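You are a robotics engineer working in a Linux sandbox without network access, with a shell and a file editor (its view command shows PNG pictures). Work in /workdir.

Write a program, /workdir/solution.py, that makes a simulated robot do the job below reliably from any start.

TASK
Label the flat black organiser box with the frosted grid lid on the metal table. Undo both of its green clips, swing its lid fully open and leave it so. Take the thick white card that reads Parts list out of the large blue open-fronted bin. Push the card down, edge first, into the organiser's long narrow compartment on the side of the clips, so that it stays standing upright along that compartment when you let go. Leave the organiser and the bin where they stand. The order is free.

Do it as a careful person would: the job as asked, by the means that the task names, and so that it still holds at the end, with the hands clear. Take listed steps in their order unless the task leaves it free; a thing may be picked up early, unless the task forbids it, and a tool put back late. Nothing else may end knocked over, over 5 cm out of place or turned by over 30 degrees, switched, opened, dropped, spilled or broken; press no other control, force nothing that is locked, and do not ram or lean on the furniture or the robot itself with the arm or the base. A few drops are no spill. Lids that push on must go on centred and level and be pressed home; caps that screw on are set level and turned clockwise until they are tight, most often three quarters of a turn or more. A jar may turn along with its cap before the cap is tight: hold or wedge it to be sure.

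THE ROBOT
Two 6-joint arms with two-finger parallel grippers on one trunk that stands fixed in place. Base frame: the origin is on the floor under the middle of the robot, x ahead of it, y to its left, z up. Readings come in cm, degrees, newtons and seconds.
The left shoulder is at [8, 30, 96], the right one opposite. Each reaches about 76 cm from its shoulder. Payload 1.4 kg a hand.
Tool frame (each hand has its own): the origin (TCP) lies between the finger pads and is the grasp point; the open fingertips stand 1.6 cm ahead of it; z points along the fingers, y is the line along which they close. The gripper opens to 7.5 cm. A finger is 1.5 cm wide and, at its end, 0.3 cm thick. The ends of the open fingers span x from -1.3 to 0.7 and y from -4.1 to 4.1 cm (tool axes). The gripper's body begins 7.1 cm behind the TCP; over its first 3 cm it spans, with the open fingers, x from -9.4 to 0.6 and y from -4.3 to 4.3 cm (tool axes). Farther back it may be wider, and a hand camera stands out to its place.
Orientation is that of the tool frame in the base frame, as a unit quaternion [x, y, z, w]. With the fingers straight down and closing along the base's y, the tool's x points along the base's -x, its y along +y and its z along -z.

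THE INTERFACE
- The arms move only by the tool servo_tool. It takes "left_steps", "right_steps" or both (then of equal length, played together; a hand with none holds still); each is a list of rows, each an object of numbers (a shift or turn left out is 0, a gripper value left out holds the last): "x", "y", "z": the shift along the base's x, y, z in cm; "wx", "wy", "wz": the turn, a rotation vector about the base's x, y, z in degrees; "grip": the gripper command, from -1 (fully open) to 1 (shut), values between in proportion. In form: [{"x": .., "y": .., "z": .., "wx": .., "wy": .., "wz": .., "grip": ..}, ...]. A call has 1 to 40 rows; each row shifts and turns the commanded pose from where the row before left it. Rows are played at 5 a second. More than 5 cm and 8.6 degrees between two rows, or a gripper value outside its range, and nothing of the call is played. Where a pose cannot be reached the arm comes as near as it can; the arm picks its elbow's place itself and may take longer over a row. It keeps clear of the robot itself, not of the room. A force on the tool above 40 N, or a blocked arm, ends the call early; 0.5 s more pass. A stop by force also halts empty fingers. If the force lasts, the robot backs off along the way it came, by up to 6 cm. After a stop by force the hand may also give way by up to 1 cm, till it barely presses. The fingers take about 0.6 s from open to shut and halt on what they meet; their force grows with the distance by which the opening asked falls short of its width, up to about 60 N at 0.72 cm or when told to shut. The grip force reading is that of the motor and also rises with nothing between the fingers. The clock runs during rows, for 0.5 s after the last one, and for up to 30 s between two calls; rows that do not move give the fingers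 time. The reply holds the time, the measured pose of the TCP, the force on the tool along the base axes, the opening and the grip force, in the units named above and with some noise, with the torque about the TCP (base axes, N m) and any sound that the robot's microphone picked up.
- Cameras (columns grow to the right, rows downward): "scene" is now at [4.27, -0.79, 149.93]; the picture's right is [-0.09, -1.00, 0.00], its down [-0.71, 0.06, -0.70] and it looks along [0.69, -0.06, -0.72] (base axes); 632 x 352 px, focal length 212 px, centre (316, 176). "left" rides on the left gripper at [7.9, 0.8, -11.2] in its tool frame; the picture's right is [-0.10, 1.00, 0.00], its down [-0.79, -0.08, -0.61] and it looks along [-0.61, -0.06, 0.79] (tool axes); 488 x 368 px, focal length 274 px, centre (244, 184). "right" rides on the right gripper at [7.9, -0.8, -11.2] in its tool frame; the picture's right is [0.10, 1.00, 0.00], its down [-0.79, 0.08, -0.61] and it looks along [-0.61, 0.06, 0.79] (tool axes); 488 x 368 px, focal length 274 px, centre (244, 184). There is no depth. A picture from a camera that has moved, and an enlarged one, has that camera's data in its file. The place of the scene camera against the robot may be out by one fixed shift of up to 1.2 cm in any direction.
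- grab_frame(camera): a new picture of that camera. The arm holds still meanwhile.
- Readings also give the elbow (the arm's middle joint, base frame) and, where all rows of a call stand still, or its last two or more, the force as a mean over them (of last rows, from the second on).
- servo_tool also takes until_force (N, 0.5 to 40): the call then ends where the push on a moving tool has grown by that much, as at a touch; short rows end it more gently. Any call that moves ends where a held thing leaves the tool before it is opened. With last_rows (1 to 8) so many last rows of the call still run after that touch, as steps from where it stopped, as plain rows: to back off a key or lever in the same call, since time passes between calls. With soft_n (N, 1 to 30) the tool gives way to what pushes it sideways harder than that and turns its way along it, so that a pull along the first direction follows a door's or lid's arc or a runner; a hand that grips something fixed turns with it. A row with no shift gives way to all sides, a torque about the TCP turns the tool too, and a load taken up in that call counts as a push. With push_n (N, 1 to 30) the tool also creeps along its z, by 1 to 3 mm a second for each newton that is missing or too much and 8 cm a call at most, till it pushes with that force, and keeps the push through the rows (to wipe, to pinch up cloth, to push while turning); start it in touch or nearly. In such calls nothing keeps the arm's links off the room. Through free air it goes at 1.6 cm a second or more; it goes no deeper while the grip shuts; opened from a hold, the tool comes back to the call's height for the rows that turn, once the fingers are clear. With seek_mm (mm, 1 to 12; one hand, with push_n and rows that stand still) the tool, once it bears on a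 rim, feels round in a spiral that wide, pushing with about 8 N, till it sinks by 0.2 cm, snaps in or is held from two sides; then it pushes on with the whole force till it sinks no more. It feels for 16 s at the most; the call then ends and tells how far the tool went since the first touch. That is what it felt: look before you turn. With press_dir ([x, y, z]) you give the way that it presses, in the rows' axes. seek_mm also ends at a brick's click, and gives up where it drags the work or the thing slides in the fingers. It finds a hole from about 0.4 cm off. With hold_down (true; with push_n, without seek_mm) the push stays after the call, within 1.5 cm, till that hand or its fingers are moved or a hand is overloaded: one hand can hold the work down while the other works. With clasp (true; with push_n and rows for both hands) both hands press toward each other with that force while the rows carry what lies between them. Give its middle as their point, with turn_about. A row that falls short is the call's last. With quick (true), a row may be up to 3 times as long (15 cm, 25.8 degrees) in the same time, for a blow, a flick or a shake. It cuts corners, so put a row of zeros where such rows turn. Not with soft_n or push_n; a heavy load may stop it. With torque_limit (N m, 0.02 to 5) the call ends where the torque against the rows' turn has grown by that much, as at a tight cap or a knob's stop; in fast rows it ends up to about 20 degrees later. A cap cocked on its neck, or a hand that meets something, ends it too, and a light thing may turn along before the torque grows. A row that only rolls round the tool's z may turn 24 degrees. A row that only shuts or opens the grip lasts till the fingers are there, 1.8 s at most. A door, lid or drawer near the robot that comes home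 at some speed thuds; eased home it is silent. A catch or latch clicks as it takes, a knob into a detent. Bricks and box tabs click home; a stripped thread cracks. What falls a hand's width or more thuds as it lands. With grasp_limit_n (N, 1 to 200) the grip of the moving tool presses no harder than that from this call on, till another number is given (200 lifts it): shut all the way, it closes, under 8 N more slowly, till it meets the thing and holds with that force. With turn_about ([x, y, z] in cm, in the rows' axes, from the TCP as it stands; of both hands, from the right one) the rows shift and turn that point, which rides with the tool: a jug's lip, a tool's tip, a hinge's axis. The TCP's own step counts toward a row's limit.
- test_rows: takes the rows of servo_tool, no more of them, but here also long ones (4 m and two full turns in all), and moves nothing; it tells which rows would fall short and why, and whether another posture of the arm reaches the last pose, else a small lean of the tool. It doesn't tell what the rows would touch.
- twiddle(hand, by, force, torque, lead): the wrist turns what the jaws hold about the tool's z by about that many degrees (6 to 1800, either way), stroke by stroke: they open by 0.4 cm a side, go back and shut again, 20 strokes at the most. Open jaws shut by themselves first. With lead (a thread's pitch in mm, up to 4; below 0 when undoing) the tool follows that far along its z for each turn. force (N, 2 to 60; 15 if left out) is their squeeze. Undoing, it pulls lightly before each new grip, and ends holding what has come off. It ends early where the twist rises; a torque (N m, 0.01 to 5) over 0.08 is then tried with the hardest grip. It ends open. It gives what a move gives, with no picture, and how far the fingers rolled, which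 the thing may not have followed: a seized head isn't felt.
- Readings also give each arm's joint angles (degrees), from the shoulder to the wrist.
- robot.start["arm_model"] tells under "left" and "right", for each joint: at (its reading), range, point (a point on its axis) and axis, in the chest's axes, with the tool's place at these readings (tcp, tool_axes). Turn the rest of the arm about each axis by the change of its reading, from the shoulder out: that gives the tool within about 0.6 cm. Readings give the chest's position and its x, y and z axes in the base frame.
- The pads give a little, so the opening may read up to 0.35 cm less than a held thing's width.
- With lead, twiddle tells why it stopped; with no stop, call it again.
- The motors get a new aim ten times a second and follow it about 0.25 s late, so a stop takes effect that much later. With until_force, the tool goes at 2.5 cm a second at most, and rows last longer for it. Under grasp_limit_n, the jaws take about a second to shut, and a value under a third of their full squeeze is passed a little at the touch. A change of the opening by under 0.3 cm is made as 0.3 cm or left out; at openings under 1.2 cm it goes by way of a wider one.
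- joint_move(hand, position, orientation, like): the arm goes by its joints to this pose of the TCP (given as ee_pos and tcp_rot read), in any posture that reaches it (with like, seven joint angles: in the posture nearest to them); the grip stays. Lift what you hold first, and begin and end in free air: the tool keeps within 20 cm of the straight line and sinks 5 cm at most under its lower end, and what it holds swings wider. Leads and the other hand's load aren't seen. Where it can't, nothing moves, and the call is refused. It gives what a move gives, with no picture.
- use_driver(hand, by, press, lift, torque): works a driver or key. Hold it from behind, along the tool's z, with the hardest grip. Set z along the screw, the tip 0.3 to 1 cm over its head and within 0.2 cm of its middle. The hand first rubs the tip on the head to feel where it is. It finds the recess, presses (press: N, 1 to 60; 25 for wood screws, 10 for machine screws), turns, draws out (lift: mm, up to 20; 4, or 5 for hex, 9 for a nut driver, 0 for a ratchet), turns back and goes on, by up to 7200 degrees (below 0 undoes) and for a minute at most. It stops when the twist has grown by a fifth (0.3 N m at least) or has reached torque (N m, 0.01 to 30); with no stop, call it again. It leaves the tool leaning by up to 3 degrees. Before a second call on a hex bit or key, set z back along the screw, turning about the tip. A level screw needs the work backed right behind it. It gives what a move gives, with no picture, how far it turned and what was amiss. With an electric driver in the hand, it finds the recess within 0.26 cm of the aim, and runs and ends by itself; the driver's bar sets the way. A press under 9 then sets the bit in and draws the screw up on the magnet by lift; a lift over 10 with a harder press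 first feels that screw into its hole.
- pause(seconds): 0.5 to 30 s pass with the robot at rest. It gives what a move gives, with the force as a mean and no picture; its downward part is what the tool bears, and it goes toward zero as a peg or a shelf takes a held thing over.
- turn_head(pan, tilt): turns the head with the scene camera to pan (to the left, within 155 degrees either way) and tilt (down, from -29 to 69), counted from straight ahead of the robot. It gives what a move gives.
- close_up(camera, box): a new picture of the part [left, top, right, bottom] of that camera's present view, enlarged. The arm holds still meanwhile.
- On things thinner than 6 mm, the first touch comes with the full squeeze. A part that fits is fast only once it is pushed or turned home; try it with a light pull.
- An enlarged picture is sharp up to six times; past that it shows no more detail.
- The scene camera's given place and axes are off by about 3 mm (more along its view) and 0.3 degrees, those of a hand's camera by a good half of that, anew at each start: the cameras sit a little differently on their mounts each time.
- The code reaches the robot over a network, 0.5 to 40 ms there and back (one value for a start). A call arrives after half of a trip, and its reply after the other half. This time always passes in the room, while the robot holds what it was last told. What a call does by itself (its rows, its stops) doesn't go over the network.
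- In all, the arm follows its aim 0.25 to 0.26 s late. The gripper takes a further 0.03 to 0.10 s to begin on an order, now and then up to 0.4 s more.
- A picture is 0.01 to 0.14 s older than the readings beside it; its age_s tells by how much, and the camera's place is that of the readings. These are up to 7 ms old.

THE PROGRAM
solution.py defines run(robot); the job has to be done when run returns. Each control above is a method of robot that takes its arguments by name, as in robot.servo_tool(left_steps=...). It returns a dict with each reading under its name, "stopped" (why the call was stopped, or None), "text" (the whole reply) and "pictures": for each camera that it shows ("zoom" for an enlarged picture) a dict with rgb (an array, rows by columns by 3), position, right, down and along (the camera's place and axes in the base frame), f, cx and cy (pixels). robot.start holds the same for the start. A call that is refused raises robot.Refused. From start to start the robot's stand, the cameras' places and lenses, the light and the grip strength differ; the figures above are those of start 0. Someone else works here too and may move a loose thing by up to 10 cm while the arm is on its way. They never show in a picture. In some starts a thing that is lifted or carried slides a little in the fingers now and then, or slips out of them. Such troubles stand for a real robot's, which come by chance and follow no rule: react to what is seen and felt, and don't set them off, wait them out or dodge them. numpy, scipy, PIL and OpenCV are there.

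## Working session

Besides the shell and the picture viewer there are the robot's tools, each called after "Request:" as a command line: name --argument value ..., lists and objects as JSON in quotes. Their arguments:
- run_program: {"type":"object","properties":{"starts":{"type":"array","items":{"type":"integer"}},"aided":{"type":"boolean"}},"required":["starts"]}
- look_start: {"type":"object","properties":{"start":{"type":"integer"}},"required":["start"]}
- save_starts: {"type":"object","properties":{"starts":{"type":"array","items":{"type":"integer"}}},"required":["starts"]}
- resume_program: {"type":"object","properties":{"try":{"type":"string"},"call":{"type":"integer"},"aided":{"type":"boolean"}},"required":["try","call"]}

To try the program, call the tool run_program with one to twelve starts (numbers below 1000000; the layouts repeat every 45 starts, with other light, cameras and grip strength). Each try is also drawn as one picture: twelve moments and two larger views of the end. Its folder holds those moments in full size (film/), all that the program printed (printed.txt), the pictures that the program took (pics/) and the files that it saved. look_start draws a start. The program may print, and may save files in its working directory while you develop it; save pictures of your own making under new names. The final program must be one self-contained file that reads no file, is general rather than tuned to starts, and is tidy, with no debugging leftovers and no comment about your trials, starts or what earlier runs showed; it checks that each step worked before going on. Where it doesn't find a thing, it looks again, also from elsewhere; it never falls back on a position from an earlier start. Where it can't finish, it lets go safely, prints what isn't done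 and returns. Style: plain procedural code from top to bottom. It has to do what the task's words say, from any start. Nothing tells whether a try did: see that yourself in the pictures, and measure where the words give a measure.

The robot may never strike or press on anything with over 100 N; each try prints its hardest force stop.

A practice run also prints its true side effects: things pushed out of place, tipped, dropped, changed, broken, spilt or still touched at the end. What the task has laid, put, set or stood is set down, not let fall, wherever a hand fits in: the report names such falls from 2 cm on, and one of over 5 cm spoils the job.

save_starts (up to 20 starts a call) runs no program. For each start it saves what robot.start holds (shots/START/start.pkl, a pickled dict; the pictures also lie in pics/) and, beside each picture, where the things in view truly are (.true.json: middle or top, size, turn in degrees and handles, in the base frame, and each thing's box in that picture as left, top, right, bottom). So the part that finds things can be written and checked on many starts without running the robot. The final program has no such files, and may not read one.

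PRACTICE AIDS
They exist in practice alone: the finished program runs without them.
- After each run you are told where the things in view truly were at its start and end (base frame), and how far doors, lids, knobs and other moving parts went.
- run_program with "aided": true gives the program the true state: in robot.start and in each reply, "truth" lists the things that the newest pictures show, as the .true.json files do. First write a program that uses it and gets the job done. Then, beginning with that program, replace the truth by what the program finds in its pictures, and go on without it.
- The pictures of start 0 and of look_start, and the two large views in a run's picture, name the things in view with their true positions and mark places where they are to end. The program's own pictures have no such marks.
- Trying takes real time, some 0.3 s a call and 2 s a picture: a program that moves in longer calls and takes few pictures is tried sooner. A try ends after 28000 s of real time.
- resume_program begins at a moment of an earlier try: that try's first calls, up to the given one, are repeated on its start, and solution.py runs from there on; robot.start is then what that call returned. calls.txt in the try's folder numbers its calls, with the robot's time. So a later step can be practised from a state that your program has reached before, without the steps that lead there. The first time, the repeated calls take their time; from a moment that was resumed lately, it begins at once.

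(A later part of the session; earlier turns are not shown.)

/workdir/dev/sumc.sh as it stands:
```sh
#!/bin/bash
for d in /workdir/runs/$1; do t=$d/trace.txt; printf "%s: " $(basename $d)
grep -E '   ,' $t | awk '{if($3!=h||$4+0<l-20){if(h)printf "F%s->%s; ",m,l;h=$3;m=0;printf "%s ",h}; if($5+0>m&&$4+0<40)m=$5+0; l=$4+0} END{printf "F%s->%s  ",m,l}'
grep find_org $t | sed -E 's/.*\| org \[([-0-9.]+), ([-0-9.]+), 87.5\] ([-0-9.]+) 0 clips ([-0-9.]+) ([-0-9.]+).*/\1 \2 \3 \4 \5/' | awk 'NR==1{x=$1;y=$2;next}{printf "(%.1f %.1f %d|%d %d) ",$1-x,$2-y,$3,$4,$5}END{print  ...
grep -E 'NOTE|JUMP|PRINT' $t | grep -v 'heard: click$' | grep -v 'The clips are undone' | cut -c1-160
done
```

Request:
run_program --starts '[98,104,4408,6610,70,91,96,57]' --aided true

```text
start 98: the program ran to its end; ended at 199 s after 162 calls; force stops 0; side effects: none; picture: runs/060_start98/film.png
truly, at the start (base frame, cm): near organiser front clip middle [50.7, -18.0, 89.3], turned to 0.0 degrees (shut 0.0, open 75.0); near organiser rear clip middle [50.7, -2.0, 89.3], turned to 0.0 degrees (shut 0.0, open 75.0); near organiser lid middle [58.6, -10.0, 90.4], turned to -0.0 degrees (shut 0.0, open 105.0); parts manual middle [61.0, 13.9, 93.6], turned -90.0 degrees; stacking bin middle [61.0, 22.0, 91.2], turned -90.0 degrees; parts organiser middle [59.0, -10.0, 87.5], turned 0.0 degrees; front pull cord middle [78.7, -17.5, 86.1]; cabinet latch middle [47.6, 59.7, 59.5], turned to -0.0 degrees (shut 0.0, open 90.0); control cabinet door middle [48.0, 37.1, 47.0], turned to 0.0 degrees (shut 0.0, open 115.0); round flask middle [81.8, 39.5, 91.8], turned -90.0 degrees
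truly, at the end (base frame, cm): near organiser front clip middle [49.2, -18.0, 87.0], turned to 75.0 degrees (shut 0.0, open 75.0); near organiser rear clip middle [49.2, -2.0, 87.1], turned to 72.3 degrees (shut 0.0, open 75.0); near organiser lid middle [58.6, -10.0, 90.4], turned to -0.0 degrees (shut 0.0, open 105.0); parts manual middle [61.0, 13.9, 93.6], turned -90.0 degrees; near organiser compartment top [55.4, -10.0, 85.4], turned 0.0 degrees; stacking bin middle [61.0, 22.0, 91.2], turned -90.0 degrees
truly, parts that move: near organiser front clip turns from 0 (shut) to 75 (open) degrees: 0 at the start, 0 to 75 on the way, 75 at the end; near organiser rear clip turns from 0 (shut) to 75 (open) degrees: 0 at the start, 0 to 75 on the way, 72.3 at the end; near organiser lid turns from 0 (shut) to 105 (open) degrees: -0 at the start, -0 to -0 on the way, -0 at the end; cabinet latch turns from 0 (shut) to 90 (open) degrees: -0 at the start, -0 to -0 on the way, -0 at the end; control cabinet door turns from 0 (shut) to 115 (open) degrees: 0 at the start, 0 to 0 on the way, 0 at the end; waffle iron lid turns from 0 (shut) to 100 (open) degrees: -0 at the start, -0 to -0 on the way, -0 at the end; browning dial turns from 0 (shut) to 240 (open) degrees: 0 at the start, 0 to 0 on the way, 0 at the end
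Looking again: cut
Looking again: cut

start 104: the program ran to its end; ended at 195 s after 161 calls; force stops 0; side effects: none; picture: runs/060_start104/film.png
truly, at the start (base frame, cm): near organiser front clip middle [40.7, -18.0, 89.3], turned to 0.0 degrees (shut 0.0, open 75.0); near organiser rear clip middle [40.7, -2.0, 89.3], turned to 0.0 degrees (shut 0.0, open 75.0); near organiser lid middle [48.6, -10.0, 90.4], turned to -0.0 degrees (shut 0.0, open 105.0); parts manual middle [51.0, 13.9, 93.6], turned -90.0 degrees; parts organiser middle [49.0, -10.0, 87.5], turned 0.0 degrees; stacking bin middle [51.1, 22.0, 91.2], turned -90.0 degrees; front pull cord middle [68.7, -17.5, 86.1]; lid pull block middle [73.5, -16.2, 86.8], turned -90.0 degrees; rear pull cord middle [75.5, -16.0, 86.2]; waffle iron lid middle [79.5, -34.6, 92.5], turned to -0.0 degrees (shut 0.0, open 100.0); waffle iron middle [79.9, -34.6, 87.7], turned -90.0 degrees; browning dial middle [80.5, -34.6, 95.4], turned to 0.0 degrees (shut 0.0, open 240.0); cabinet latch middle [37.6, 59.7, 59.5], turned to -0.0 degrees (shut 0.0, open 90.0); round flask middle [71.8, 39.5, 91.8], turned -90.0 degrees; control cabinet door middle [38.0, 37.1, 47.0], turned to 0.0 degrees (shut 0.0, open 115.0); paper towel middle [82.8, -34.0, 85.0], its own corners [[65.8, -23.0, 85.0], [65.8, -45.0, 85.0], [99.8, -45.0, 85.0], [99.8, -23.0, 85.0]], 100% lying open
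truly, at the end (base frame, cm): near organiser front clip middle [39.3, -18.0, 87.0], turned to 75.0 degrees (shut 0.0, open 75.0); near organiser rear clip middle [39.2, -2.0, 87.0], turned to 75.0 degrees (shut 0.0, open 75.0); near organiser lid middle [48.7, -9.9, 90.4], turned to -0.0 degrees (shut 0.0, open 105.0); parts manual middle [51.0, 13.9, 93.6], turned -90.0 degrees; near organiser compartment top [45.4, -9.9, 85.4], turned 0.0 degrees; stacking bin middle [51.1, 22.0, 91.2], turned -90.0 degrees; parts organiser middle [49.1, -9.9, 87.5], turned 0.0 degrees
truly, parts that move: near organiser front clip turns from 0 (shut) to 75 (open) degrees: 0 at the start, 0 to 75 on the way, 75 at the end; near organiser rear clip turns from 0 (shut) to 75 (open) degrees: 0 at the start, 0 to 75 on the way, 75 at the end; near organiser lid turns from 0 (shut) to 105 (open) degrees: -0 at the start, -0 to -0 on the way, -0 at the end; waffle iron lid turns from 0 (shut) to 100 (open) degrees: -0 at the start, -0 to -0 on the way, -0 at the end; browning dial turns from 0 (shut) to 240 (open) degrees: 0 at the start, 0 to 0 on the way, 0 at the end; cabinet latch turns from 0 (shut) to 90 (open) degrees: -0 at the start, -0 to -0 on the way, -0 at the end; control cabinet door turns from 0 (shut) to 115 (open) degrees: 0 at the start, 0 to 0 on the way, 0 at the end
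Looking again: cut
Looking again: cut

start 4408: the program ran to its end; ended at 281 s after 233 calls; force stops 0; side effects: none; picture: runs/060_start4408/film.png
truly, at the start (base frame, cm): near organiser front clip middle [50.7, -18.0, 89.3], turned to 0.0 degrees (shut 0.0, open 75.0); near organiser rear clip middle [50.7, -2.0, 89.3], turned to 0.0 degrees (shut 0.0, open 75.0); near organiser lid middle [58.6, -10.0, 90.4], turned to -0.0 degrees (shut 0.0, open 105.0); parts manual middle [61.0, 13.9, 93.6], turned -90.0 degrees; near organiser compartment top [55.3, -10.0, 85.4], turned 0.0 degrees; stacking bin middle [61.1, 22.0, 91.2], turned -90.0 degrees; parts organiser middle [59.0, -10.0, 87.5], turned 0.0 degrees; front pull cord middle [78.7, -17.5, 86.1]; cabinet latch middle [47.6, 59.7, 59.5], turned to -0.0 degrees (shut 0.0, open 90.0); control cabinet door middle [48.0, 37.1, 47.0], turned to 0.0 degrees (shut 0.0, open 115.0); round flask middle [81.8, 39.5, 91.8], turned -90.0 degrees
truly, at the end (base frame, cm): near organiser front clip middle [50.0, -18.8, 87.0], turned to 75.0 degrees (shut 0.0, open 75.0); near organiser rear clip middle [51.0, -2.9, 87.0], turned to 75.0 degrees (shut 0.0, open 75.0); near organiser lid middle [59.9, -11.4, 90.4], turned to -0.0 degrees (shut 0.0, open 105.0); parts manual middle [61.0, 13.9, 93.6], turned -90.0 degrees; near organiser compartment top [56.6, -11.2, 85.4], turned -4.0 degrees; stacking bin middle [61.1, 22.0, 91.2], turned -90.0 degrees
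truly, parts that move: near organiser front clip turns from 0 (shut) to 75 (open) degrees: 0 at the start, 0 to 75 on the way, 75 at the end; near organiser rear clip turns from 0 (shut) to 75 (open) degrees: 0 at the start, 0 to 75 on the way, 75 at the end; near organiser lid turns from 0 (shut) to 105 (open) degrees: -0 at the start, -0 to -0 on the way, -0 at the end; cabinet latch turns from 0 (shut) to 90 (open) degrees: -0 at the start, -0 to -0 on the way, -0 at the end; control cabinet door turns from 0 (shut) to 115 (open) degrees: 0 at the start, 0 to 0 on the way, 0 at the end; waffle iron lid turns from 0 (shut) to 100 (open) degrees: -0 at the start, -0 to -0 on the way, -0 at the end; browning dial turns from 0 (shut) to 240 (open) degrees: 0 at the start, 0 to 0 on the way, 0 at the end
Looking again: cut
Looking again: cut

start 6610: the program ran to its end; ended at 203 s after 167 calls; force stops 0; side effects: none; picture: runs/060_start6610/film.png
truly, at the start (base frame, cm): near organiser front clip middle [40.7, -18.0, 89.3], turned to 0.0 degrees (shut 0.0, open 75.0); near organiser rear clip middle [40.7, -2.0, 89.3], turned to 0.0 degrees (shut 0.0, open 75.0); near organiser lid middle [48.6, -10.0, 90.4], turned to -0.0 degrees (shut 0.0, open 105.0); parts manual middle [51.0, 13.9, 93.6], turned -90.0 degrees; parts organiser middle [49.0, -10.0, 87.5], turned 0.0 degrees; stacking bin middle [51.0, 22.0, 91.2], turned -90.0 degrees; front pull cord middle [68.7, -17.5, 86.1]; lid pull block middle [73.5, -16.2, 86.8], turned -90.0 degrees; rear pull cord middle [75.5, -16.0, 86.2]; waffle iron lid middle [79.5, -34.6, 92.5], turned to -0.0 degrees (shut 0.0, open 100.0); waffle iron middle [79.9, -34.6, 87.7], turned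 -90.0 degrees; browning dial middle [80.5, -34.6, 95.4], turned to 0.0 degrees (shut 0.0, open 240.0); cabinet latch middle [37.6, 59.7, 59.5], turned to -0.0 degrees (shut 0.0, open 90.0); round flask middle [71.8, 39.5, 91.8], turned -90.0 degrees; control cabinet door middle [38.0, 37.1, 47.0], turned to 0.0 degrees (shut 0.0, open 115.0); paper towel middle [82.8, -34.0, 85.0], its own corners [[65.8, -23.0, 85.0], [65.8, -45.0, 85.0], [99.8, -45.0, 85.0], [99.8, -23.0, 85.0]], 100% lying open
truly, at the end (base frame, cm): near organiser front clip middle [39.2, -18.0, 87.0], turned to 75.0 degrees (shut 0.0, open 75.0); near organiser rear clip middle [39.2, -2.0, 87.0], turned to 75.0 degrees (shut 0.0, open 75.0); near organiser lid middle [48.6, -10.0, 90.4], turned to -0.0 degrees (shut 0.0, open 105.0); parts manual middle [51.0, 13.9, 93.6], turned -90.0 degrees; near organiser compartment top [45.3, -10.0, 85.4], turned 0.0 degrees; stacking bin middle [51.0, 22.0, 91.2], turned -90.0 degrees; parts organiser middle [49.0, -10.0, 87.5], turned 0.0 degrees
truly, parts that move: near organiser front clip turns from 0 (shut) to 75 (open) degrees: 0 at the start, 0 to 75 on the way, 75 at the end; near organiser rear clip turns from 0 (shut) to 75 (open) degrees: 0 at the start, 0 to 75 on the way, 75 at the end; near organiser lid turns from 0 (shut) to 105 (open) degrees: -0 at the start, -0 to -0 on the way, -0 at the end; waffle iron lid turns from 0 (shut) to 100 (open) degrees: -0 at the start, -0 to -0 on the way, -0 at the end; browning dial turns from 0 (shut) to 240 (open) degrees: 0 at the start, 0 to 0 on the way, 0 at the end; cabinet latch turns from 0 (shut) to 90 (open) degrees: -0 at the start, -0 to -0 on the way, -0 at the end; control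 cabinet door turns from 0 (shut) to 115 (open) degrees: 0 at the start, 0 to 0 on the way, 0 at the end
Looking again: cut
Looking again: cut

start 70: the program ran to its end; ended at 203 s after 173 calls; force stops 0; side effects: none; picture: runs/060_start70/film.png
truly, at the start (base frame, cm): near organiser front clip middle [40.7, -13.0, 89.3], turned to 0.0 degrees (shut 0.0, open 75.0); near organiser rear clip middle [40.7, 3.0, 89.3], turned to 0.0 degrees (shut 0.0, open 75.0); near organiser lid middle [48.6, -5.0, 90.4], turned to -0.0 degrees (shut 0.0, open 105.0); parts manual middle [51.0, 18.9, 93.6], turned -90.0 degrees; stacking bin middle [51.0, 27.0, 91.2], turned -90.0 degrees; parts organiser middle [49.0, -5.0, 87.5], turned 0.0 degrees; front pull cord middle [68.7, -12.5, 86.1]; lid pull block middle [73.5, -11.2, 86.8], turned -90.0 degrees; waffle iron lid middle [79.5, -29.6, 92.5], turned to -0.0 degrees (shut 0.0, open 100.0); waffle iron middle [79.9, -29.6, 87.7], turned -90.0 degrees; rear pull cord middle [75.5, -11.0, 86.2]; browning dial middle [80.5, -29.6, 95.4], turned to 0.0 degrees (shut 0.0, open 240.0); paper towel middle [82.8, -29.0, 85.0], its own corners [[65.8, -18.0, 85.0], [65.8, -40.0, 85.0], [99.8, -40.0, 85.0], [99.8, -18.0, 85.0]], 100% lying open; round flask middle [71.8, 44.5, 91.8], turned -90.0 degrees; control cabinet door middle [38.0, 42.1, 47.0], turned to 0.0 degrees (shut 0.0, open 115.0)
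truly, at the end (base frame, cm): near organiser front clip middle [39.2, -13.0, 87.0], turned to 75.0 degrees (shut 0.0, open 75.0); near organiser rear clip middle [39.2, 3.0, 87.0], turned to 75.0 degrees (shut 0.0, open 75.0); near organiser lid middle [48.7, -5.0, 90.4], turned to -0.0 degrees (shut 0.0, open 105.0); parts manual middle [51.0, 18.9, 93.6], turned -90.0 degrees; near organiser compartment top [45.4, -5.0, 85.4], turned 0.0 degrees; stacking bin middle [51.0, 27.0, 91.2], turned -90.0 degrees; parts organiser middle [49.1, -5.0, 87.5], turned 0.0 degrees
truly, parts that move: near organiser front clip turns from 0 (shut) to 75 (open) degrees: 0 at the start, 0 to 75 on the way, 75 at the end; near organiser rear clip turns from 0 (shut) to 75 (open) degrees: 0 at the start, 0 to 75 on the way, 75 at the end; near organiser lid turns from 0 (shut) to 105 (open) degrees: -0 at the start, -0 to -0 on the way, -0 at the end; waffle iron lid turns from 0 (shut) to 100 (open) degrees: -0 at the start, -0 to -0 on the way, -0 at the end; browning dial turns from 0 (shut) to 240 (open) degrees: 0 at the start, 0 to 0 on the way, 0 at the end; control cabinet door turns from 0 (shut) to 115 (open) degrees: 0 at the start, 0 to 0 on the way, 0 at the end
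Looking again: cut
Looking again: cut

start 91: the program ran to its end; ended at 254 s after 206 calls; force stops 0; side effects: none; picture: runs/060_start91/film.png
truly, at the start (base frame, cm): near organiser front clip middle [45.7, -23.0, 89.3], turned to 0.0 degrees (shut 0.0, open 75.0); near organiser rear clip middle [45.7, -7.0, 89.3], turned to 0.0 degrees (shut 0.0, open 75.0); near organiser lid middle [53.6, -15.0, 90.4], turned to -0.0 degrees (shut 0.0, open 105.0); parts manual middle [56.0, 8.9, 93.6], turned -90.0 degrees; parts organiser middle [54.0, -15.0, 87.5], turned 0.0 degrees; stacking bin middle [56.0, 17.0, 91.2], turned -90.0 degrees; front pull cord middle [73.7, -22.5, 86.1]; lid pull block middle [78.5, -21.2, 86.8], turned -90.0 degrees; cabinet latch middle [42.6, 54.7, 59.5], turned to -0.0 degrees (shut 0.0, open 90.0); rear pull cord middle [80.5, -21.0, 86.2]; control cabinet door middle [43.0, 32.1, 47.0], turned to 0.0 degrees (shut 0.0, open 115.0)
truly, at the end (base frame, cm): near organiser front clip middle [44.1, -23.0, 87.0], turned to 75.0 degrees (shut 0.0, open 75.0); near organiser rear clip middle [44.2, -7.0, 87.0], turned to 75.0 degrees (shut 0.0, open 75.0); near organiser lid middle [53.6, -15.0, 90.4], turned to -0.0 degrees (shut 0.0, open 105.0); parts manual middle [56.0, 8.9, 93.6], turned -90.0 degrees; near organiser compartment top [50.3, -15.0, 85.4], turned 0.0 degrees; parts organiser middle [54.0, -15.0, 87.5], turned 0.0 degrees; stacking bin middle [56.0, 17.0, 91.2], turned -90.0 degrees
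truly, parts that move: near organiser front clip turns from 0 (shut) to 75 (open) degrees: 0 at the start, 0 to 75 on the way, 75 at the end; near organiser rear clip turns from 0 (shut) to 75 (open) degrees: 0 at the start, 0 to 75 on the way, 75 at the end; near organiser lid turns from 0 (shut) to 105 (open) degrees: -0 at the start, -0 to -0 on the way, -0 at the end; cabinet latch turns from 0 (shut) to 90 (open) degrees: -0 at the start, -0 to -0 on the way, -0 at the end; control cabinet door turns from 0 (shut) to 115 (open) degrees: 0 at the start, 0 to 0 on the way, 0 at the end; waffle iron lid turns from 0 (shut) to 100 (open) degrees: -0 at the start, -0 to -0 on the way, -0 at the end; browning dial turns from 0 (shut) to 240 (open) degrees: 0 at the start, 0 to 0 on the way, 0 at the end
Looking again: cut
Looking again: the fingers missed the clip
Looking again: cut

start 96: the program ran to its end; ended at 197 s after 162 calls; force stops 0; side effects: none; picture: runs/060_start96/film.png
truly, at the start (base frame, cm): near organiser front clip middle [45.7, -23.0, 89.3], turned to 0.0 degrees (shut 0.0, open 75.0); near organiser rear clip middle [45.7, -7.0, 89.3], turned to 0.0 degrees (shut 0.0, open 75.0); near organiser lid middle [53.6, -15.0, 90.4], turned to -0.0 degrees (shut 0.0, open 105.0); parts manual middle [56.0, 8.9, 93.6], turned -90.0 degrees; parts organiser middle [54.0, -15.0, 87.5], turned 0.0 degrees; stacking bin middle [56.0, 17.0, 91.2], turned -90.0 degrees; front pull cord middle [73.7, -22.5, 86.1]; cabinet latch middle [42.6, 54.7, 59.5], turned to -0.0 degrees (shut 0.0, open 90.0); lid pull block middle [78.5, -21.2, 86.8], turned -90.0 degrees; rear pull cord middle [80.5, -21.0, 86.2]; control cabinet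 door middle [43.0, 32.1, 47.0], turned to 0.0 degrees (shut 0.0, open 115.0)
truly, at the end (base frame, cm): near organiser front clip middle [44.3, -22.9, 87.0], turned to 75.0 degrees (shut 0.0, open 75.0); near organiser rear clip middle [44.5, -6.9, 87.0], turned to 75.0 degrees (shut 0.0, open 75.0); near organiser lid middle [53.8, -15.0, 90.4], turned to -0.0 degrees (shut 0.0, open 105.0); parts manual middle [56.0, 8.9, 93.6], turned -90.0 degrees; near organiser compartment top [50.5, -14.9, 85.4], turned -1.0 degrees; stacking bin middle [56.0, 17.0, 91.2], turned -90.0 degrees; parts organiser middle [54.2, -15.0, 87.5], turned -1.0 degrees
truly, parts that move: near organiser front clip turns from 0 (shut) to 75 (open) degrees: 0 at the start, 0 to 75 on the way, 75 at the end; near organiser rear clip turns from 0 (shut) to 75 (open) degrees: 0 at the start, 0 to 75 on the way, 75 at the end; near organiser lid turns from 0 (shut) to 105 (open) degrees: -0 at the start, -0 to -0 on the way, -0 at the end; cabinet latch turns from 0 (shut) to 90 (open) degrees: -0 at the start, -0 to -0 on the way, -0 at the end; control cabinet door turns from 0 (shut) to 115 (open) degrees: 0 at the start, 0 to 0 on the way, 0 at the end; waffle iron lid turns from 0 (shut) to 100 (open) degrees: -0 at the start, -0 to -0 on the way, -0 at the end; browning dial turns from 0 (shut) to 240 (open) degrees: 0 at the start, 0 to 0 on the way, 0 at the end
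Looking again: cut
Looking again: cut

start 57: the program ran to its end; ended at 207 s after 171 calls; force stops 0; side effects: none; picture: runs/060_start57/film.png
truly, at the start (base frame, cm): near organiser front clip middle [45.7, -18.0, 89.3], turned to 0.0 degrees (shut 0.0, open 75.0); near organiser rear clip middle [45.7, -2.0, 89.3], turned to 0.0 degrees (shut 0.0, open 75.0); near organiser lid middle [53.6, -10.0, 90.4], turned to -0.0 degrees (shut 0.0, open 105.0); parts manual middle [56.0, 13.9, 93.6], turned -90.0 degrees; near organiser compartment top [50.3, -10.0, 85.4], turned 0.0 degrees; parts organiser middle [54.0, -10.0, 87.5], turned 0.0 degrees; stacking bin middle [56.0, 22.0, 91.2], turned -90.0 degrees; front pull cord middle [73.7, -17.5, 86.1]; lid pull block middle [78.5, -16.2, 86.8], turned -90.0 degrees; cabinet latch middle [42.6, 59.7, 59.5], turned to -0.0 degrees (shut 0.0, open 90.0); rear pull cord middle [80.5, -16.0, 86.2]; control cabinet door middle [43.0, 37.1, 47.0], turned to 0.0 degrees (shut 0.0, open 115.0)
truly, at the end (base frame, cm): near organiser front clip middle [44.3, -18.0, 87.0], turned to 74.7 degrees (shut 0.0, open 75.0); near organiser rear clip middle [44.3, -2.0, 87.0], turned to 75.0 degrees (shut 0.0, open 75.0); near organiser lid middle [53.8, -10.0, 90.4], turned to -0.0 degrees (shut 0.0, open 105.0); parts manual middle [56.0, 13.9, 93.6], turned -90.0 degrees; near organiser compartment top [50.5, -10.0, 85.4], turned 0.0 degrees; stacking bin middle [56.0, 22.0, 91.2], turned -90.0 degrees; parts organiser middle [54.2, -10.0, 87.5], turned 0.0 degrees
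truly, parts that move: near organiser front clip turns from 0 (shut) to 75 (open) degrees: 0 at the start, 0 to 75 on the way, 74.7 at the end; near organiser rear clip turns from 0 (shut) to 75 (open) degrees: 0 at the start, 0 to 75 on the way, 75 at the end; near organiser lid turns from 0 (shut) to 105 (open) degrees: -0 at the start, -0 to -0 on the way, -0 at the end; cabinet latch turns from 0 (shut) to 90 (open) degrees: -0 at the start, -0 to -0 on the way, -0 at the end; control cabinet door turns from 0 (shut) to 115 (open) degrees: 0 at the start, 0 to 0 on the way, 0 at the end; waffle iron lid turns from 0 (shut) to 100 (open) degrees: -0 at the start, -0 to -0 on the way, -0 at the end; browning dial turns from 0 (shut) to 240 (open) degrees: 0 at the start, 0 to 0 on the way, 0 at the end
Looking again: cut
Looking again: cut
```

```bash
cd /workdir; dev/sumc.sh '060_*'; grep -v '   _' runs/060_start4408/trace.txt | cut -c1-150 | awk 'NR>0' | tail -42; echo; grep -v '   _' runs/060_start91/trace.txt | grep -v '   ,' | cut -c1-150
```

```text
060_start104: right F4->37; left F6->33; right F2.5->75; left F2.5->73  (0.0 0.0 0|25 0) (0.0 0.0 0|26 28) (0.1 0.1 0|75 28) (0.1 0.1 0|75 75) 
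   42 PRINT Looking again: cut
   89 PRINT Looking again: cut
060_start4408: left F5->26; right F7.5->46; left F14->29; left F7->70; right F0->80  (0.0 0.0 0|0 22) (0.1 0.0 0|45 22) (0.8 -1.2 -1|45 0) (1.3 -1.5 -3|46 75) (1.3 -1.5 -4|75 75) 
   44 PRINT Looking again: cut
  100 PRINT Looking again: cut
060_start57: left F4->34; right F5.5->37; left F2.5->79; right F3.5->81  (0.0 0.0 0|0 24) (0.1 0.0 0|32 25) (0.1 0.0 0|32 75) (0.2 0.0 0|74 75) 
   44 PRINT Looking again: cut
   92 PRINT Looking again: cut
060_start6610: left F6->32; right F6.5->54; left F0->81; right F0->76  (0.0 0.0 0|0 28) (0.0 0.0 0|59 28) (0.0 0.0 0|59 75) (0.0 0.0 0|75 75) 
   44 PRINT Looking again: cut
   96 PRINT Looking again: cut
060_start70: right F6.5->44; left F5->82; right F0->78  (0.0 0.0 0|42 0) (0.0 0.0 0|43 38) (0.0 0.0 0|43 75) (0.1 0.0 0|75 75) 
   50 PRINT Looking again: cut
   98 PRINT Looking again: cut
060_start91: right F6.5->27; left F4->75; right F3.5->76  (-0.1 0.0 0|25 0) (-0.1 0.0 0|25 0) (-0.1 0.0 0|25 23) (-0.1 0.0 0|26 75) (0.0 0.0 0|75 75) 
   47 PRINT Looking again: cut
   82 NOTE ['undo_clip'] left hand out of reach, approached as far as the arm can: row 1 (row 1: the arm would meet the other arm; short by 0.3 cm and 0.0 degre
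   92 PRINT Looking again: the fingers missed the clip
  140 PRINT Looking again: cut
060_start96: left F5->42; right F5.5->46; left F0->82; right F0->81  (0.0 0.0 0|0 37) (0.1 0.1 0|42 37) (0.1 0.1 0|43 74) (0.2 0.0 -1|75 75) 
   47 PRINT Looking again: cut
   93 PRINT Looking again: cut
060_start98: left F6->33; right F3.5->79; left F2.5->76  (0.0 0.0 0|0 28) (0.0 0.0 0|22 28) (0.0 0.0 0|75 28) (0.0 0.1 0|75 72) 
   45 PRINT Looking again: cut
   90 PRINT Looking again: cut
  151    , left 29 14 | clips 45.5 1.8 org [59.3, -10.4, 87.5] -1.0 0 [3.4, 1.8, 9.8]
  152    , left 29 14 | clips 45.5 1.8 org [59.3, -10.4, 87.5] -1.0 0 [3.5, 0.7, 9.9]
  152    , left 29 14 | clips 45.5 1.8 org [59.3, -10.4, 87.5] -1.0 0 [3.5, 1.1, 9.7]
  153    , left 29 14 | clips 45.6 2.1 org [59.3, -10.4, 87.5] -1.0 0 [4.2, -1.9, 10.3]
  154    , left 29 14 | clips 45.6 2.1 org [59.3, -10.4, 87.5] -1.0 0 [0.4, 3.9, 9.2]
  155    , left 29 14 | clips 45.6 2.1 org [59.3, -10.4, 87.5] -1.0 0 [-1.9, 5.8, 8.2]
  155    , left 29 14 | clips 45.6 2.0 org [59.3, -10.4, 87.5] -1.0 0 [1.9, 0.8, 9.4]
  156    , left 29 14 | clips 45.6 2.0 org [59.3, -10.4, 87.5] -1.0 0 [2.2, 2.3, 9.8]
  157    , left 29 14 | clips 45.6 2.0 org [59.3, -10.4, 87.5] -1.0 0 [2.5, 1.0, 9.6]
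  158    , left 29 14 | clips 45.6 2.0 org [59.3, -10.4, 87.5] -1.0 0 [2.6, 0.6, 10.3]
  158    , left 29 14 | clips 45.6 2.1 org [59.3, -10.4, 87.5] -1.0 0 [3.6, -2.0, 10.3]
  159    , left 29 14 | clips 45.7 2.1 org [59.3, -10.4, 87.5] -1.0 0 [-0.5, 4.5, 8.4]
  160    , left 29 14 | clips 45.7 2.1 org [59.3, -10.4, 87.5] -1.0 0 [0.5, 3.2, 8.8]
  161    , left 29 14 | clips 45.7 2.1 org [59.3, -10.4, 87.5] -1.0 0 [1.4, 2.8, 9.7]
  161    , left 29 14 | clips 45.7 2.1 org [59.3, -10.4, 87.5] -1.0 0 [1.0, 2.2, 9.5]
  162    , left 29 14 | clips 45.7 2.1 org [59.3, -10.4, 87.5] -1.0 0 [1.0, 2.3, 9.9]
  163    , left 29 14 | clips 45.7 2.1 org [59.3, -10.4, 87.5] -1.0 0 [0.4, 3.6, 9.1]
  180 find_organiser [ 59.92 -10.83  85.89] -0.1 [50.1   0.44] | org [59.8, -11.2, 87.5] -1.0 0 clips 45.8 0.0 lid -0.0
  191 sight left greenness [-0.54  1.84 -0.54  4.28  2.39  0.42] 0.95
  201 sight left greenness [-0.53  1.85 -0.49  4.27  2.82  0.57] 0.93
  206    , left 0 2.5 | clips 46.0 0.2 org [59.8, -11.2, 87.5] -1.0 0 [-5.0, 2.2, -0.1]
  208    , left 7 2 | clips 46.0 2.4 org [59.8, -11.2, 87.5] -1.0 0 [5.9, -4.2, 3.9]
  208    , left 10 3 | clips 46.0 4.6 org [59.8, -11.2, 87.5] -1.0 0 [6.4, -4.8, 4.2]
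  209    , left 11 4 | clips 46.1 5.5 org [59.8, -11.2, 87.5] -1.0 0 [6.8, -2.6, 3.9]
  210    , left 13 5 | clips 46.1 6.5 org [59.8, -11.2, 87.5] -1.0 0 [1.3, 1.4, 1.5]
  211    , left 14 6 | clips 46.1 7.1 org [59.8, -11.2, 87.5] -1.0 0 [5.2, -1.7, 2.5]
  212    , left 16 7 | clips 46.1 8.9 org [59.8, -11.2, 87.5] -1.0 0 [6.5, -3.0, 4.0]
  213    , left 42 2 | clips 46.1 36.8 org [59.8, -11.2, 87.5] -1.0 0 [4.0, -3.4, 2.2]
  214    , left 59 2 | clips 46.1 62.6 org [60.0, -11.3, 87.5] -2.0 0 [-0.8, -2.5, 4.0]
  216    , left 69 2 | clips 46.2 75.0 org [60.1, -11.3, 87.5] -2.0 0 [-2.4, -1.7, 6.2]
  216    , left 69 3 | clips 46.2 75.0 org [60.3, -11.5, 87.5] -3.0 0 [-4.1, 1.6, 8.0]
  217    , left 70 4 | clips 46.2 75.0 org [60.3, -11.5, 87.5] -3.0 0 [-5.3, 2.6, 8.3]
  234 find_organiser [ 60.36 -11.19  85.96] -2.6 [49.83 75.44] | org [60.3, -11.5, 87.5] -3.0 0 clips 46.3 75.0 lid -0.0
  246 sight right greenness [-0.56 -0.53  0.37 -3.04 -0.41  3.78] 0.92
  255 sight right greenness [-0.55 -0.53  0.35 -3.08 -0.55  3.79] 0.89
  261    , right 50 2.5 | clips 45.4 75.0 org [60.3, -11.5, 87.5] -4.0 0 [-2.9, -0.8, 0.7]
  263    , right 71 2 | clips 66.3 75.0 org [60.3, -11.5, 87.5] -4.0 0 [5.0, 2.4, 2.7]
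  264    , right 79 2 | clips 75.0 75.0 org [60.3, -11.5, 87.5] -4.0 0 [4.8, 0.2, 4.7]
  264    , right 79 3 | clips 75.0 75.0 org [60.3, -11.5, 87.5] -4.0 0 [1.8, 1.7, 5.1]
  265    , right 80 4 | clips 75.0 75.0 org [60.3, -11.5, 87.5] -4.0 0 [-6.7, -1.4, 5.3]
  281 find_organiser [ 60.36 -11.28  85.77] -3.6 [75.22 75.32] | org [60.3, -11.5, 87.5] -4.0 0 clips 75.0 75.0 lid -0.0
  281 END | org [60.3, -11.5, 87.5] -4.0 0 clips 75.0 75.0

    6 find_organiser [ 53.1  -14.61  85.37] 0.2 [-0.65  0.1 ] | org [54.0, -15.0, 87.5] 0.0 0 clips 0.0 0.0 lid -0.0
   17 sight right greenness [-1.49  0.1   0.44  1.43  0.34 -1.8 ] 1.0
   30 sight right greenness [-1.49  0.09  0.43  1.49  0.38 -1.73] 1.0
   47 PRINT Looking again: cut
   56 find_organiser [ 52.97 -14.65  85.38] -0.2 [24.49 -0.51] | org [53.9, -15.0, 87.5] 0.0 0 clips 25.3 0.0 lid -0.0
   68 sight left greenness [-1.53  0.32  0.76 -0.19  0.7  -2.91] 0.97
   79 sight left greenness [-1.55  0.33  0.79 -0.23  0.65 -2.95] 0.97
   82 NOTE ['undo_clip'] left hand out of reach, approached as far as the arm can: row 1 (row 1: the arm would meet the other arm; short by 0.3 cm and
   92 PRINT Looking again: the fingers missed the clip
  101 find_organiser [ 53.   -14.68  85.33] -0.3 [24.14  0.21] | org [53.9, -15.0, 87.5] 0.0 0 clips 25.5 0.0 lid -0.0
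  112 sight left greenness [-1.65  0.22  0.75 -0.27  0.76 -3.09] 0.98
  124 sight left greenness [-1.65  0.24  0.76 -0.33  0.88 -3.12] 0.98
  140 PRINT Looking again: cut
  148 find_organiser [ 52.9  -14.55  85.47] 0.3 [25.55 22.13] | org [53.9, -15.0, 87.5] 0.0 0 clips 25.7 23.9 lid -0.0
  160 sight left greenness [-1.81  0.15  1.15  0.22  1.55 -2.35] 0.96
  170 sight left greenness [-1.81  0.14  1.13  0.26  1.58 -2.31] 0.98
  200 find_organiser [ 53.03 -14.62  85.32] 0.1 [25.26 76.25] | org [53.9, -15.0, 87.5] 0.0 0 clips 26.1 75.0 lid -0.0
  212 sight right greenness [-1.46  0.12  0.44  1.05  0.63 -1.93] 0.97
  225 sight right greenness [-1.4   0.14  0.45  1.01  0.93 -2.01] 0.96
  254 find_organiser [ 52.95 -14.58  85.52] 0.2 [75.18 74.46] | org [54.0, -15.0, 87.5] 0.0 0 clips 75.0 75.0 lid -0.0
  254 END | org [54.0, -15.0, 87.5] 0.0 0 clips 75.0 75.0
```

```bash
cd /workdir; grep -l 'other arm' runs/*/trace.txt | head -20; grep -h 'other arm' runs/060_start91/trace.txt; grep -n -B12 -A8 'other arm' runs/060_start91/trace.txt | cut -c1-170; grep -v '   _' runs/060_start4408/trace.txt | cut -c1-150 | sed -n 24,48p
```

```text
runs/047_start70/trace.txt
runs/060_start91/trace.txt
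   82 NOTE ['undo_clip'] left hand out of reach, approached as far as the arm can: row 1 (row 1: the arm would meet the other arm; short by 0.3 cm and 0.0 degrees)
24-   47 PRINT Looking again: cut
25-   56 find_organiser [ 52.97 -14.65  85.38] -0.2 [24.49 -0.51] | org [53.9, -15.0, 87.5] 0.0 0 clips 25.3 0.0 lid -0.0
26-   68 sight left greenness [-1.53  0.32  0.76 -0.19  0.7  -2.91] 0.97
27-   68    _ [40.62, -6.68, 94.16] [49.68, -18.12, 96.24] 1.1 2.3 | org [53.9, -15.0, 87.5] 0.0 0
28-   70    _ [40.62, -6.68, 94.16] [49.67, -18.11, 95.5] 0.6 1.8 | org [53.9, -15.0, 87.5] 0.0 0
29-   71    _ [40.62, -6.68, 94.15] [49.76, -18.01, 94.9] 0.7 1.2 | org [53.9, -15.0, 87.5] 0.0 0
30-   72    _ [40.62, -6.68, 94.15] [49.73, -18.02, 94.1] 1.5 1.9 | org [53.9, -15.0, 87.5] 0.0 0
31-   73    _ [40.62, -6.68, 94.15] [49.72, -17.99, 93.44] 1.4 1.3 | org [53.9, -15.0, 87.5] 0.0 0
32-   74    _ [40.61, -6.68, 94.15] [49.8, -17.97, 92.93] 1.5 1.4 | org [53.9, -15.0, 87.5] 0.0 0
33-   75    _ [40.61, -6.68, 94.14] [49.72, -18.0, 92.67] 0.6 4.2 | org [53.9, -15.0, 87.5] 0.0 0
34-   76    _ [40.61, -6.67, 94.14] [49.61, -18.01, 92.42] 1.4 13.6 | org [53.9, -15.0, 87.5] 0.0 0
35-   79 sight left greenness [-1.55  0.33  0.79 -0.23  0.65 -2.95] 0.97
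36:   82 NOTE ['undo_clip'] left hand out of reach, approached as far as the arm can: row 1 (row 1: the arm would meet the other arm; short by 0.3 cm and 0.0 degrees)
37-   88    _ [41.36, -6.77, 97.14] [49.62, -18.04, 92.42] -4.2 12.4 | org [53.9, -15.0, 87.5] 0.0 0
38-   89    _ [41.41, -6.8, 97.22] [49.78, -18.11, 92.67] -1.0 5.4 | org [53.9, -15.0, 87.5] 0.0 0
39-   91    _ [41.41, -6.8, 97.23] [49.59, -18.05, 97.16] -2.1 -1.2 | org [53.9, -15.0, 87.5] 0.0 0
40-   92 PRINT Looking again: the fingers missed the clip
41-  101 find_organiser [ 53.   -14.68  85.33] -0.3 [24.14  0.21] | org [53.9, -15.0, 87.5] 0.0 0 clips 25.5 0.0 lid -0.0
42-  112 sight left greenness [-1.65  0.22  0.75 -0.27  0.76 -3.09] 0.98
43-  112    _ [40.71, -6.67, 94.49] [49.84, -18.3, 96.39] -0.4 2.1 | org [53.9, -15.0, 87.5] 0.0 0
44-  114    _ [40.72, -6.67, 94.49] [49.83, -18.28, 95.54] 1.0 1.4 | org [53.9, -15.0, 87.5] 0.0 0
   91    , right 18 5 | clips 15.1 22.7 org [59.1, -10.0, 87.5] 0.0 0 [2.9, -0.2, 4.0]
   92    , right 19 6 | clips 15.8 22.7 org [59.1, -10.0, 87.5] 0.0 0 [3.8, 0.3, 3.9]
   92    , right 22 7 | clips 18.7 22.7 org [59.1, -10.0, 87.5] 0.0 0 [5.6, 0.1, 4.3]
   93    , right 39 2 | clips 35.7 22.7 org [59.1, -10.0, 87.5] 0.0 0 [6.1, 1.2, 4.0]
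   94    , right 42 3 | clips 41.9 22.7 org [59.1, -10.0, 87.5] 0.0 0 [-2.3, -1.0, 3.8]
   96    , right 46 4 | clips 45.0 22.8 org [59.1, -10.0, 87.5] 0.0 0 [-1.7, 0.5, 7.8]
  100 PRINT Looking again: cut
  110 find_organiser [ 59.01 -10.26  85.42] -2.9 [37.01 21.67] | org [59.1, -10.0, 87.5] 0.0 0 clips 45.1 22.8 lid -0.0
  122 sight left greenness [ 0.26  2.21 -0.59  4.22  6.48 -2.32] 0.97
  132 sight left greenness [ 0.29  2.25 -0.57  4.19  6.65 -2.34] 0.95
  135 NOTE ['undo_clip'] heard: click
  140    , left 22 2.5 | clips 45.3 0.0 org [59.3, -10.4, 87.5] -1.0 0 [-7.2, 7.2, 5.4]
  141    , left 22 3.5 | clips 45.3 0.0 org [59.3, -10.4, 87.5] -1.0 0 [1.8, 0.8, 7.3]
  142    , left 23 4.5 | clips 45.4 0.1 org [59.3, -10.4, 87.5] -1.0 0 [1.2, 2.2, 5.3]
  143    , left 23 5.5 | clips 45.4 0.1 org [59.3, -10.4, 87.5] -1.0 0 [2.2, 1.1, 6.3]
  144    , left 23 6.5 | clips 45.4 0.2 org [59.3, -10.4, 87.5] -1.0 0 [0.6, 3.3, 5.0]
  144    , left 24 7.5 | clips 45.4 0.2 org [59.3, -10.4, 87.5] -1.0 0 [5.5, 0.0, 6.2]
  145    , left 25 8.5 | clips 45.4 0.7 org [59.3, -10.4, 87.5] -1.0 0 [1.1, 4.7, 4.4]
  146    , left 26 9.5 | clips 45.4 1.1 org [59.3, -10.4, 87.5] -1.0 0 [4.8, 1.9, 4.3]
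  147    , left 28 10.5 | clips 45.5 1.6 org [59.3, -10.4, 87.5] -1.0 0 [3.6, 1.0, 9.5]
  148    , left 29 11.5 | clips 45.5 1.8 org [59.3, -10.4, 87.5] -1.0 0 [3.8, 0.5, 9.5]
  149    , left 29 12.5 | clips 45.5 1.7 org [59.3, -10.4, 87.5] -1.0 0 [3.4, 1.1, 9.8]
  150    , left 29 13.5 | clips 45.5 1.8 org [59.3, -10.4, 87.5] -1.0 0 [3.7, 0.1, 11.0]
  150    , left 29 14 | clips 45.5 1.8 org [59.3, -10.4, 87.5] -1.0 0 [3.7, 0.2, 10.3]
  151    , left 29 14 | clips 45.5 1.8 org [59.3, -10.4, 87.5] -1.0 0 [3.4, 1.8, 9.8]
```

```bash
cd /workdir; grep -h -B3 -A3 'other arm' runs/047_start70/trace.txt | cut -c1-260; cat runs/0[2-6]*/trace.txt | grep '   ,' | awk '{if($4+0<40)c[int($5)]++}END{for(k in c)print k,c[k]}' | sort -n | tr '\n' ';'; echo; grep -l '   , .* 1[0-4]\(\.5\)\? |' runs/0[3-6]*/trace.txt
```

```text
   41    _ [45.19, -1.07, 92.36] [37.9, -12.54, 95.97] -2.3 -2.1 | org [49.0, -5.0, 87.5] 0.0 0
   43    _ [45.22, -0.98, 97.01] [37.9, -12.54, 95.98] -3.5 -1.2 | org [49.0, -5.0, 87.5] 0.0 0
   44 PRINT Looking again: the fingers missed the clip
   44 NOTE ['park'] left hand out of reach, approached as far as the arm can: row 4 (row 4: the arm would meet the other arm; short by 0.6 cm and 0.0 degrees) the left forearm leant on something, up to 6 N
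   52 find_organiser [48.43 -4.54 85.93] 0.3 [0.09 0.57] | org [49.0, -5.0, 87.5] 0.0 0 clips 0.0 0.0 lid -0.0
   63 sight right greenness [-1.12 -0.05  1.32 -0.81 -0.91  1.06] 0.97
   63    _ [45.18, -0.93, 96.13] [36.03, -12.58, 94.9] 2.3 -0.6 | org [49.0, -5.0, 87.5] 0.0 0
--
   88    _ [45.12, -0.87, 92.34] [37.67, -12.65, 96.11] -0.7 -2.3 | org [49.1, -5.0, 87.5] 0.0 0
   89    _ [45.2, -0.84, 97.23] [37.67, -12.65, 96.12] -3.5 -1.5 | org [49.1, -5.0, 87.5] 0.0 0
   90 PRINT Looking again: the fingers missed the clip
   90 NOTE ['park'] left hand out of reach, approached as far as the arm can: row 4 (row 4: the arm would meet the other arm; short by 2.6 cm and 0.0 degrees) the left forearm leant on something, up to 13 N stopped in ro
   92 PRINT Looking again: the left hand was stopped: stopped in row 5 (right hand): the arm was blocked; the commanded pose is now the measured one
   92 NOTE ['park'] left hand out of reach, approached as far as the arm can: row 2 (row 2: the arm would meet the other arm; short by 2.5 cm and 0.0 degrees) the left forearm leant on something, up to 6 N
  100 find_organiser [48.47 -4.52 85.92] 0.3 [0.52 1.1 ] | org [49.1, -5.0, 87.5] 0.0 0 clips 0.0 0.0 lid -0.0
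  111 sight right greenness [-1.15 -0.04  1.28 -0.8  -1.29  1.12] 0.98
  111    _ [45.27, -0.88, 96.45] [36.05, -12.55, 94.94] 2.8 0.1 | org [49.1, -5.0, 87.5] 0.0 0
2 553;3 223;4 196;5 162;6 85;7 35;8 88;9 5;10 3;11 3;12 3;13 3;14 45;
runs/060_start4408/trace.txt
```

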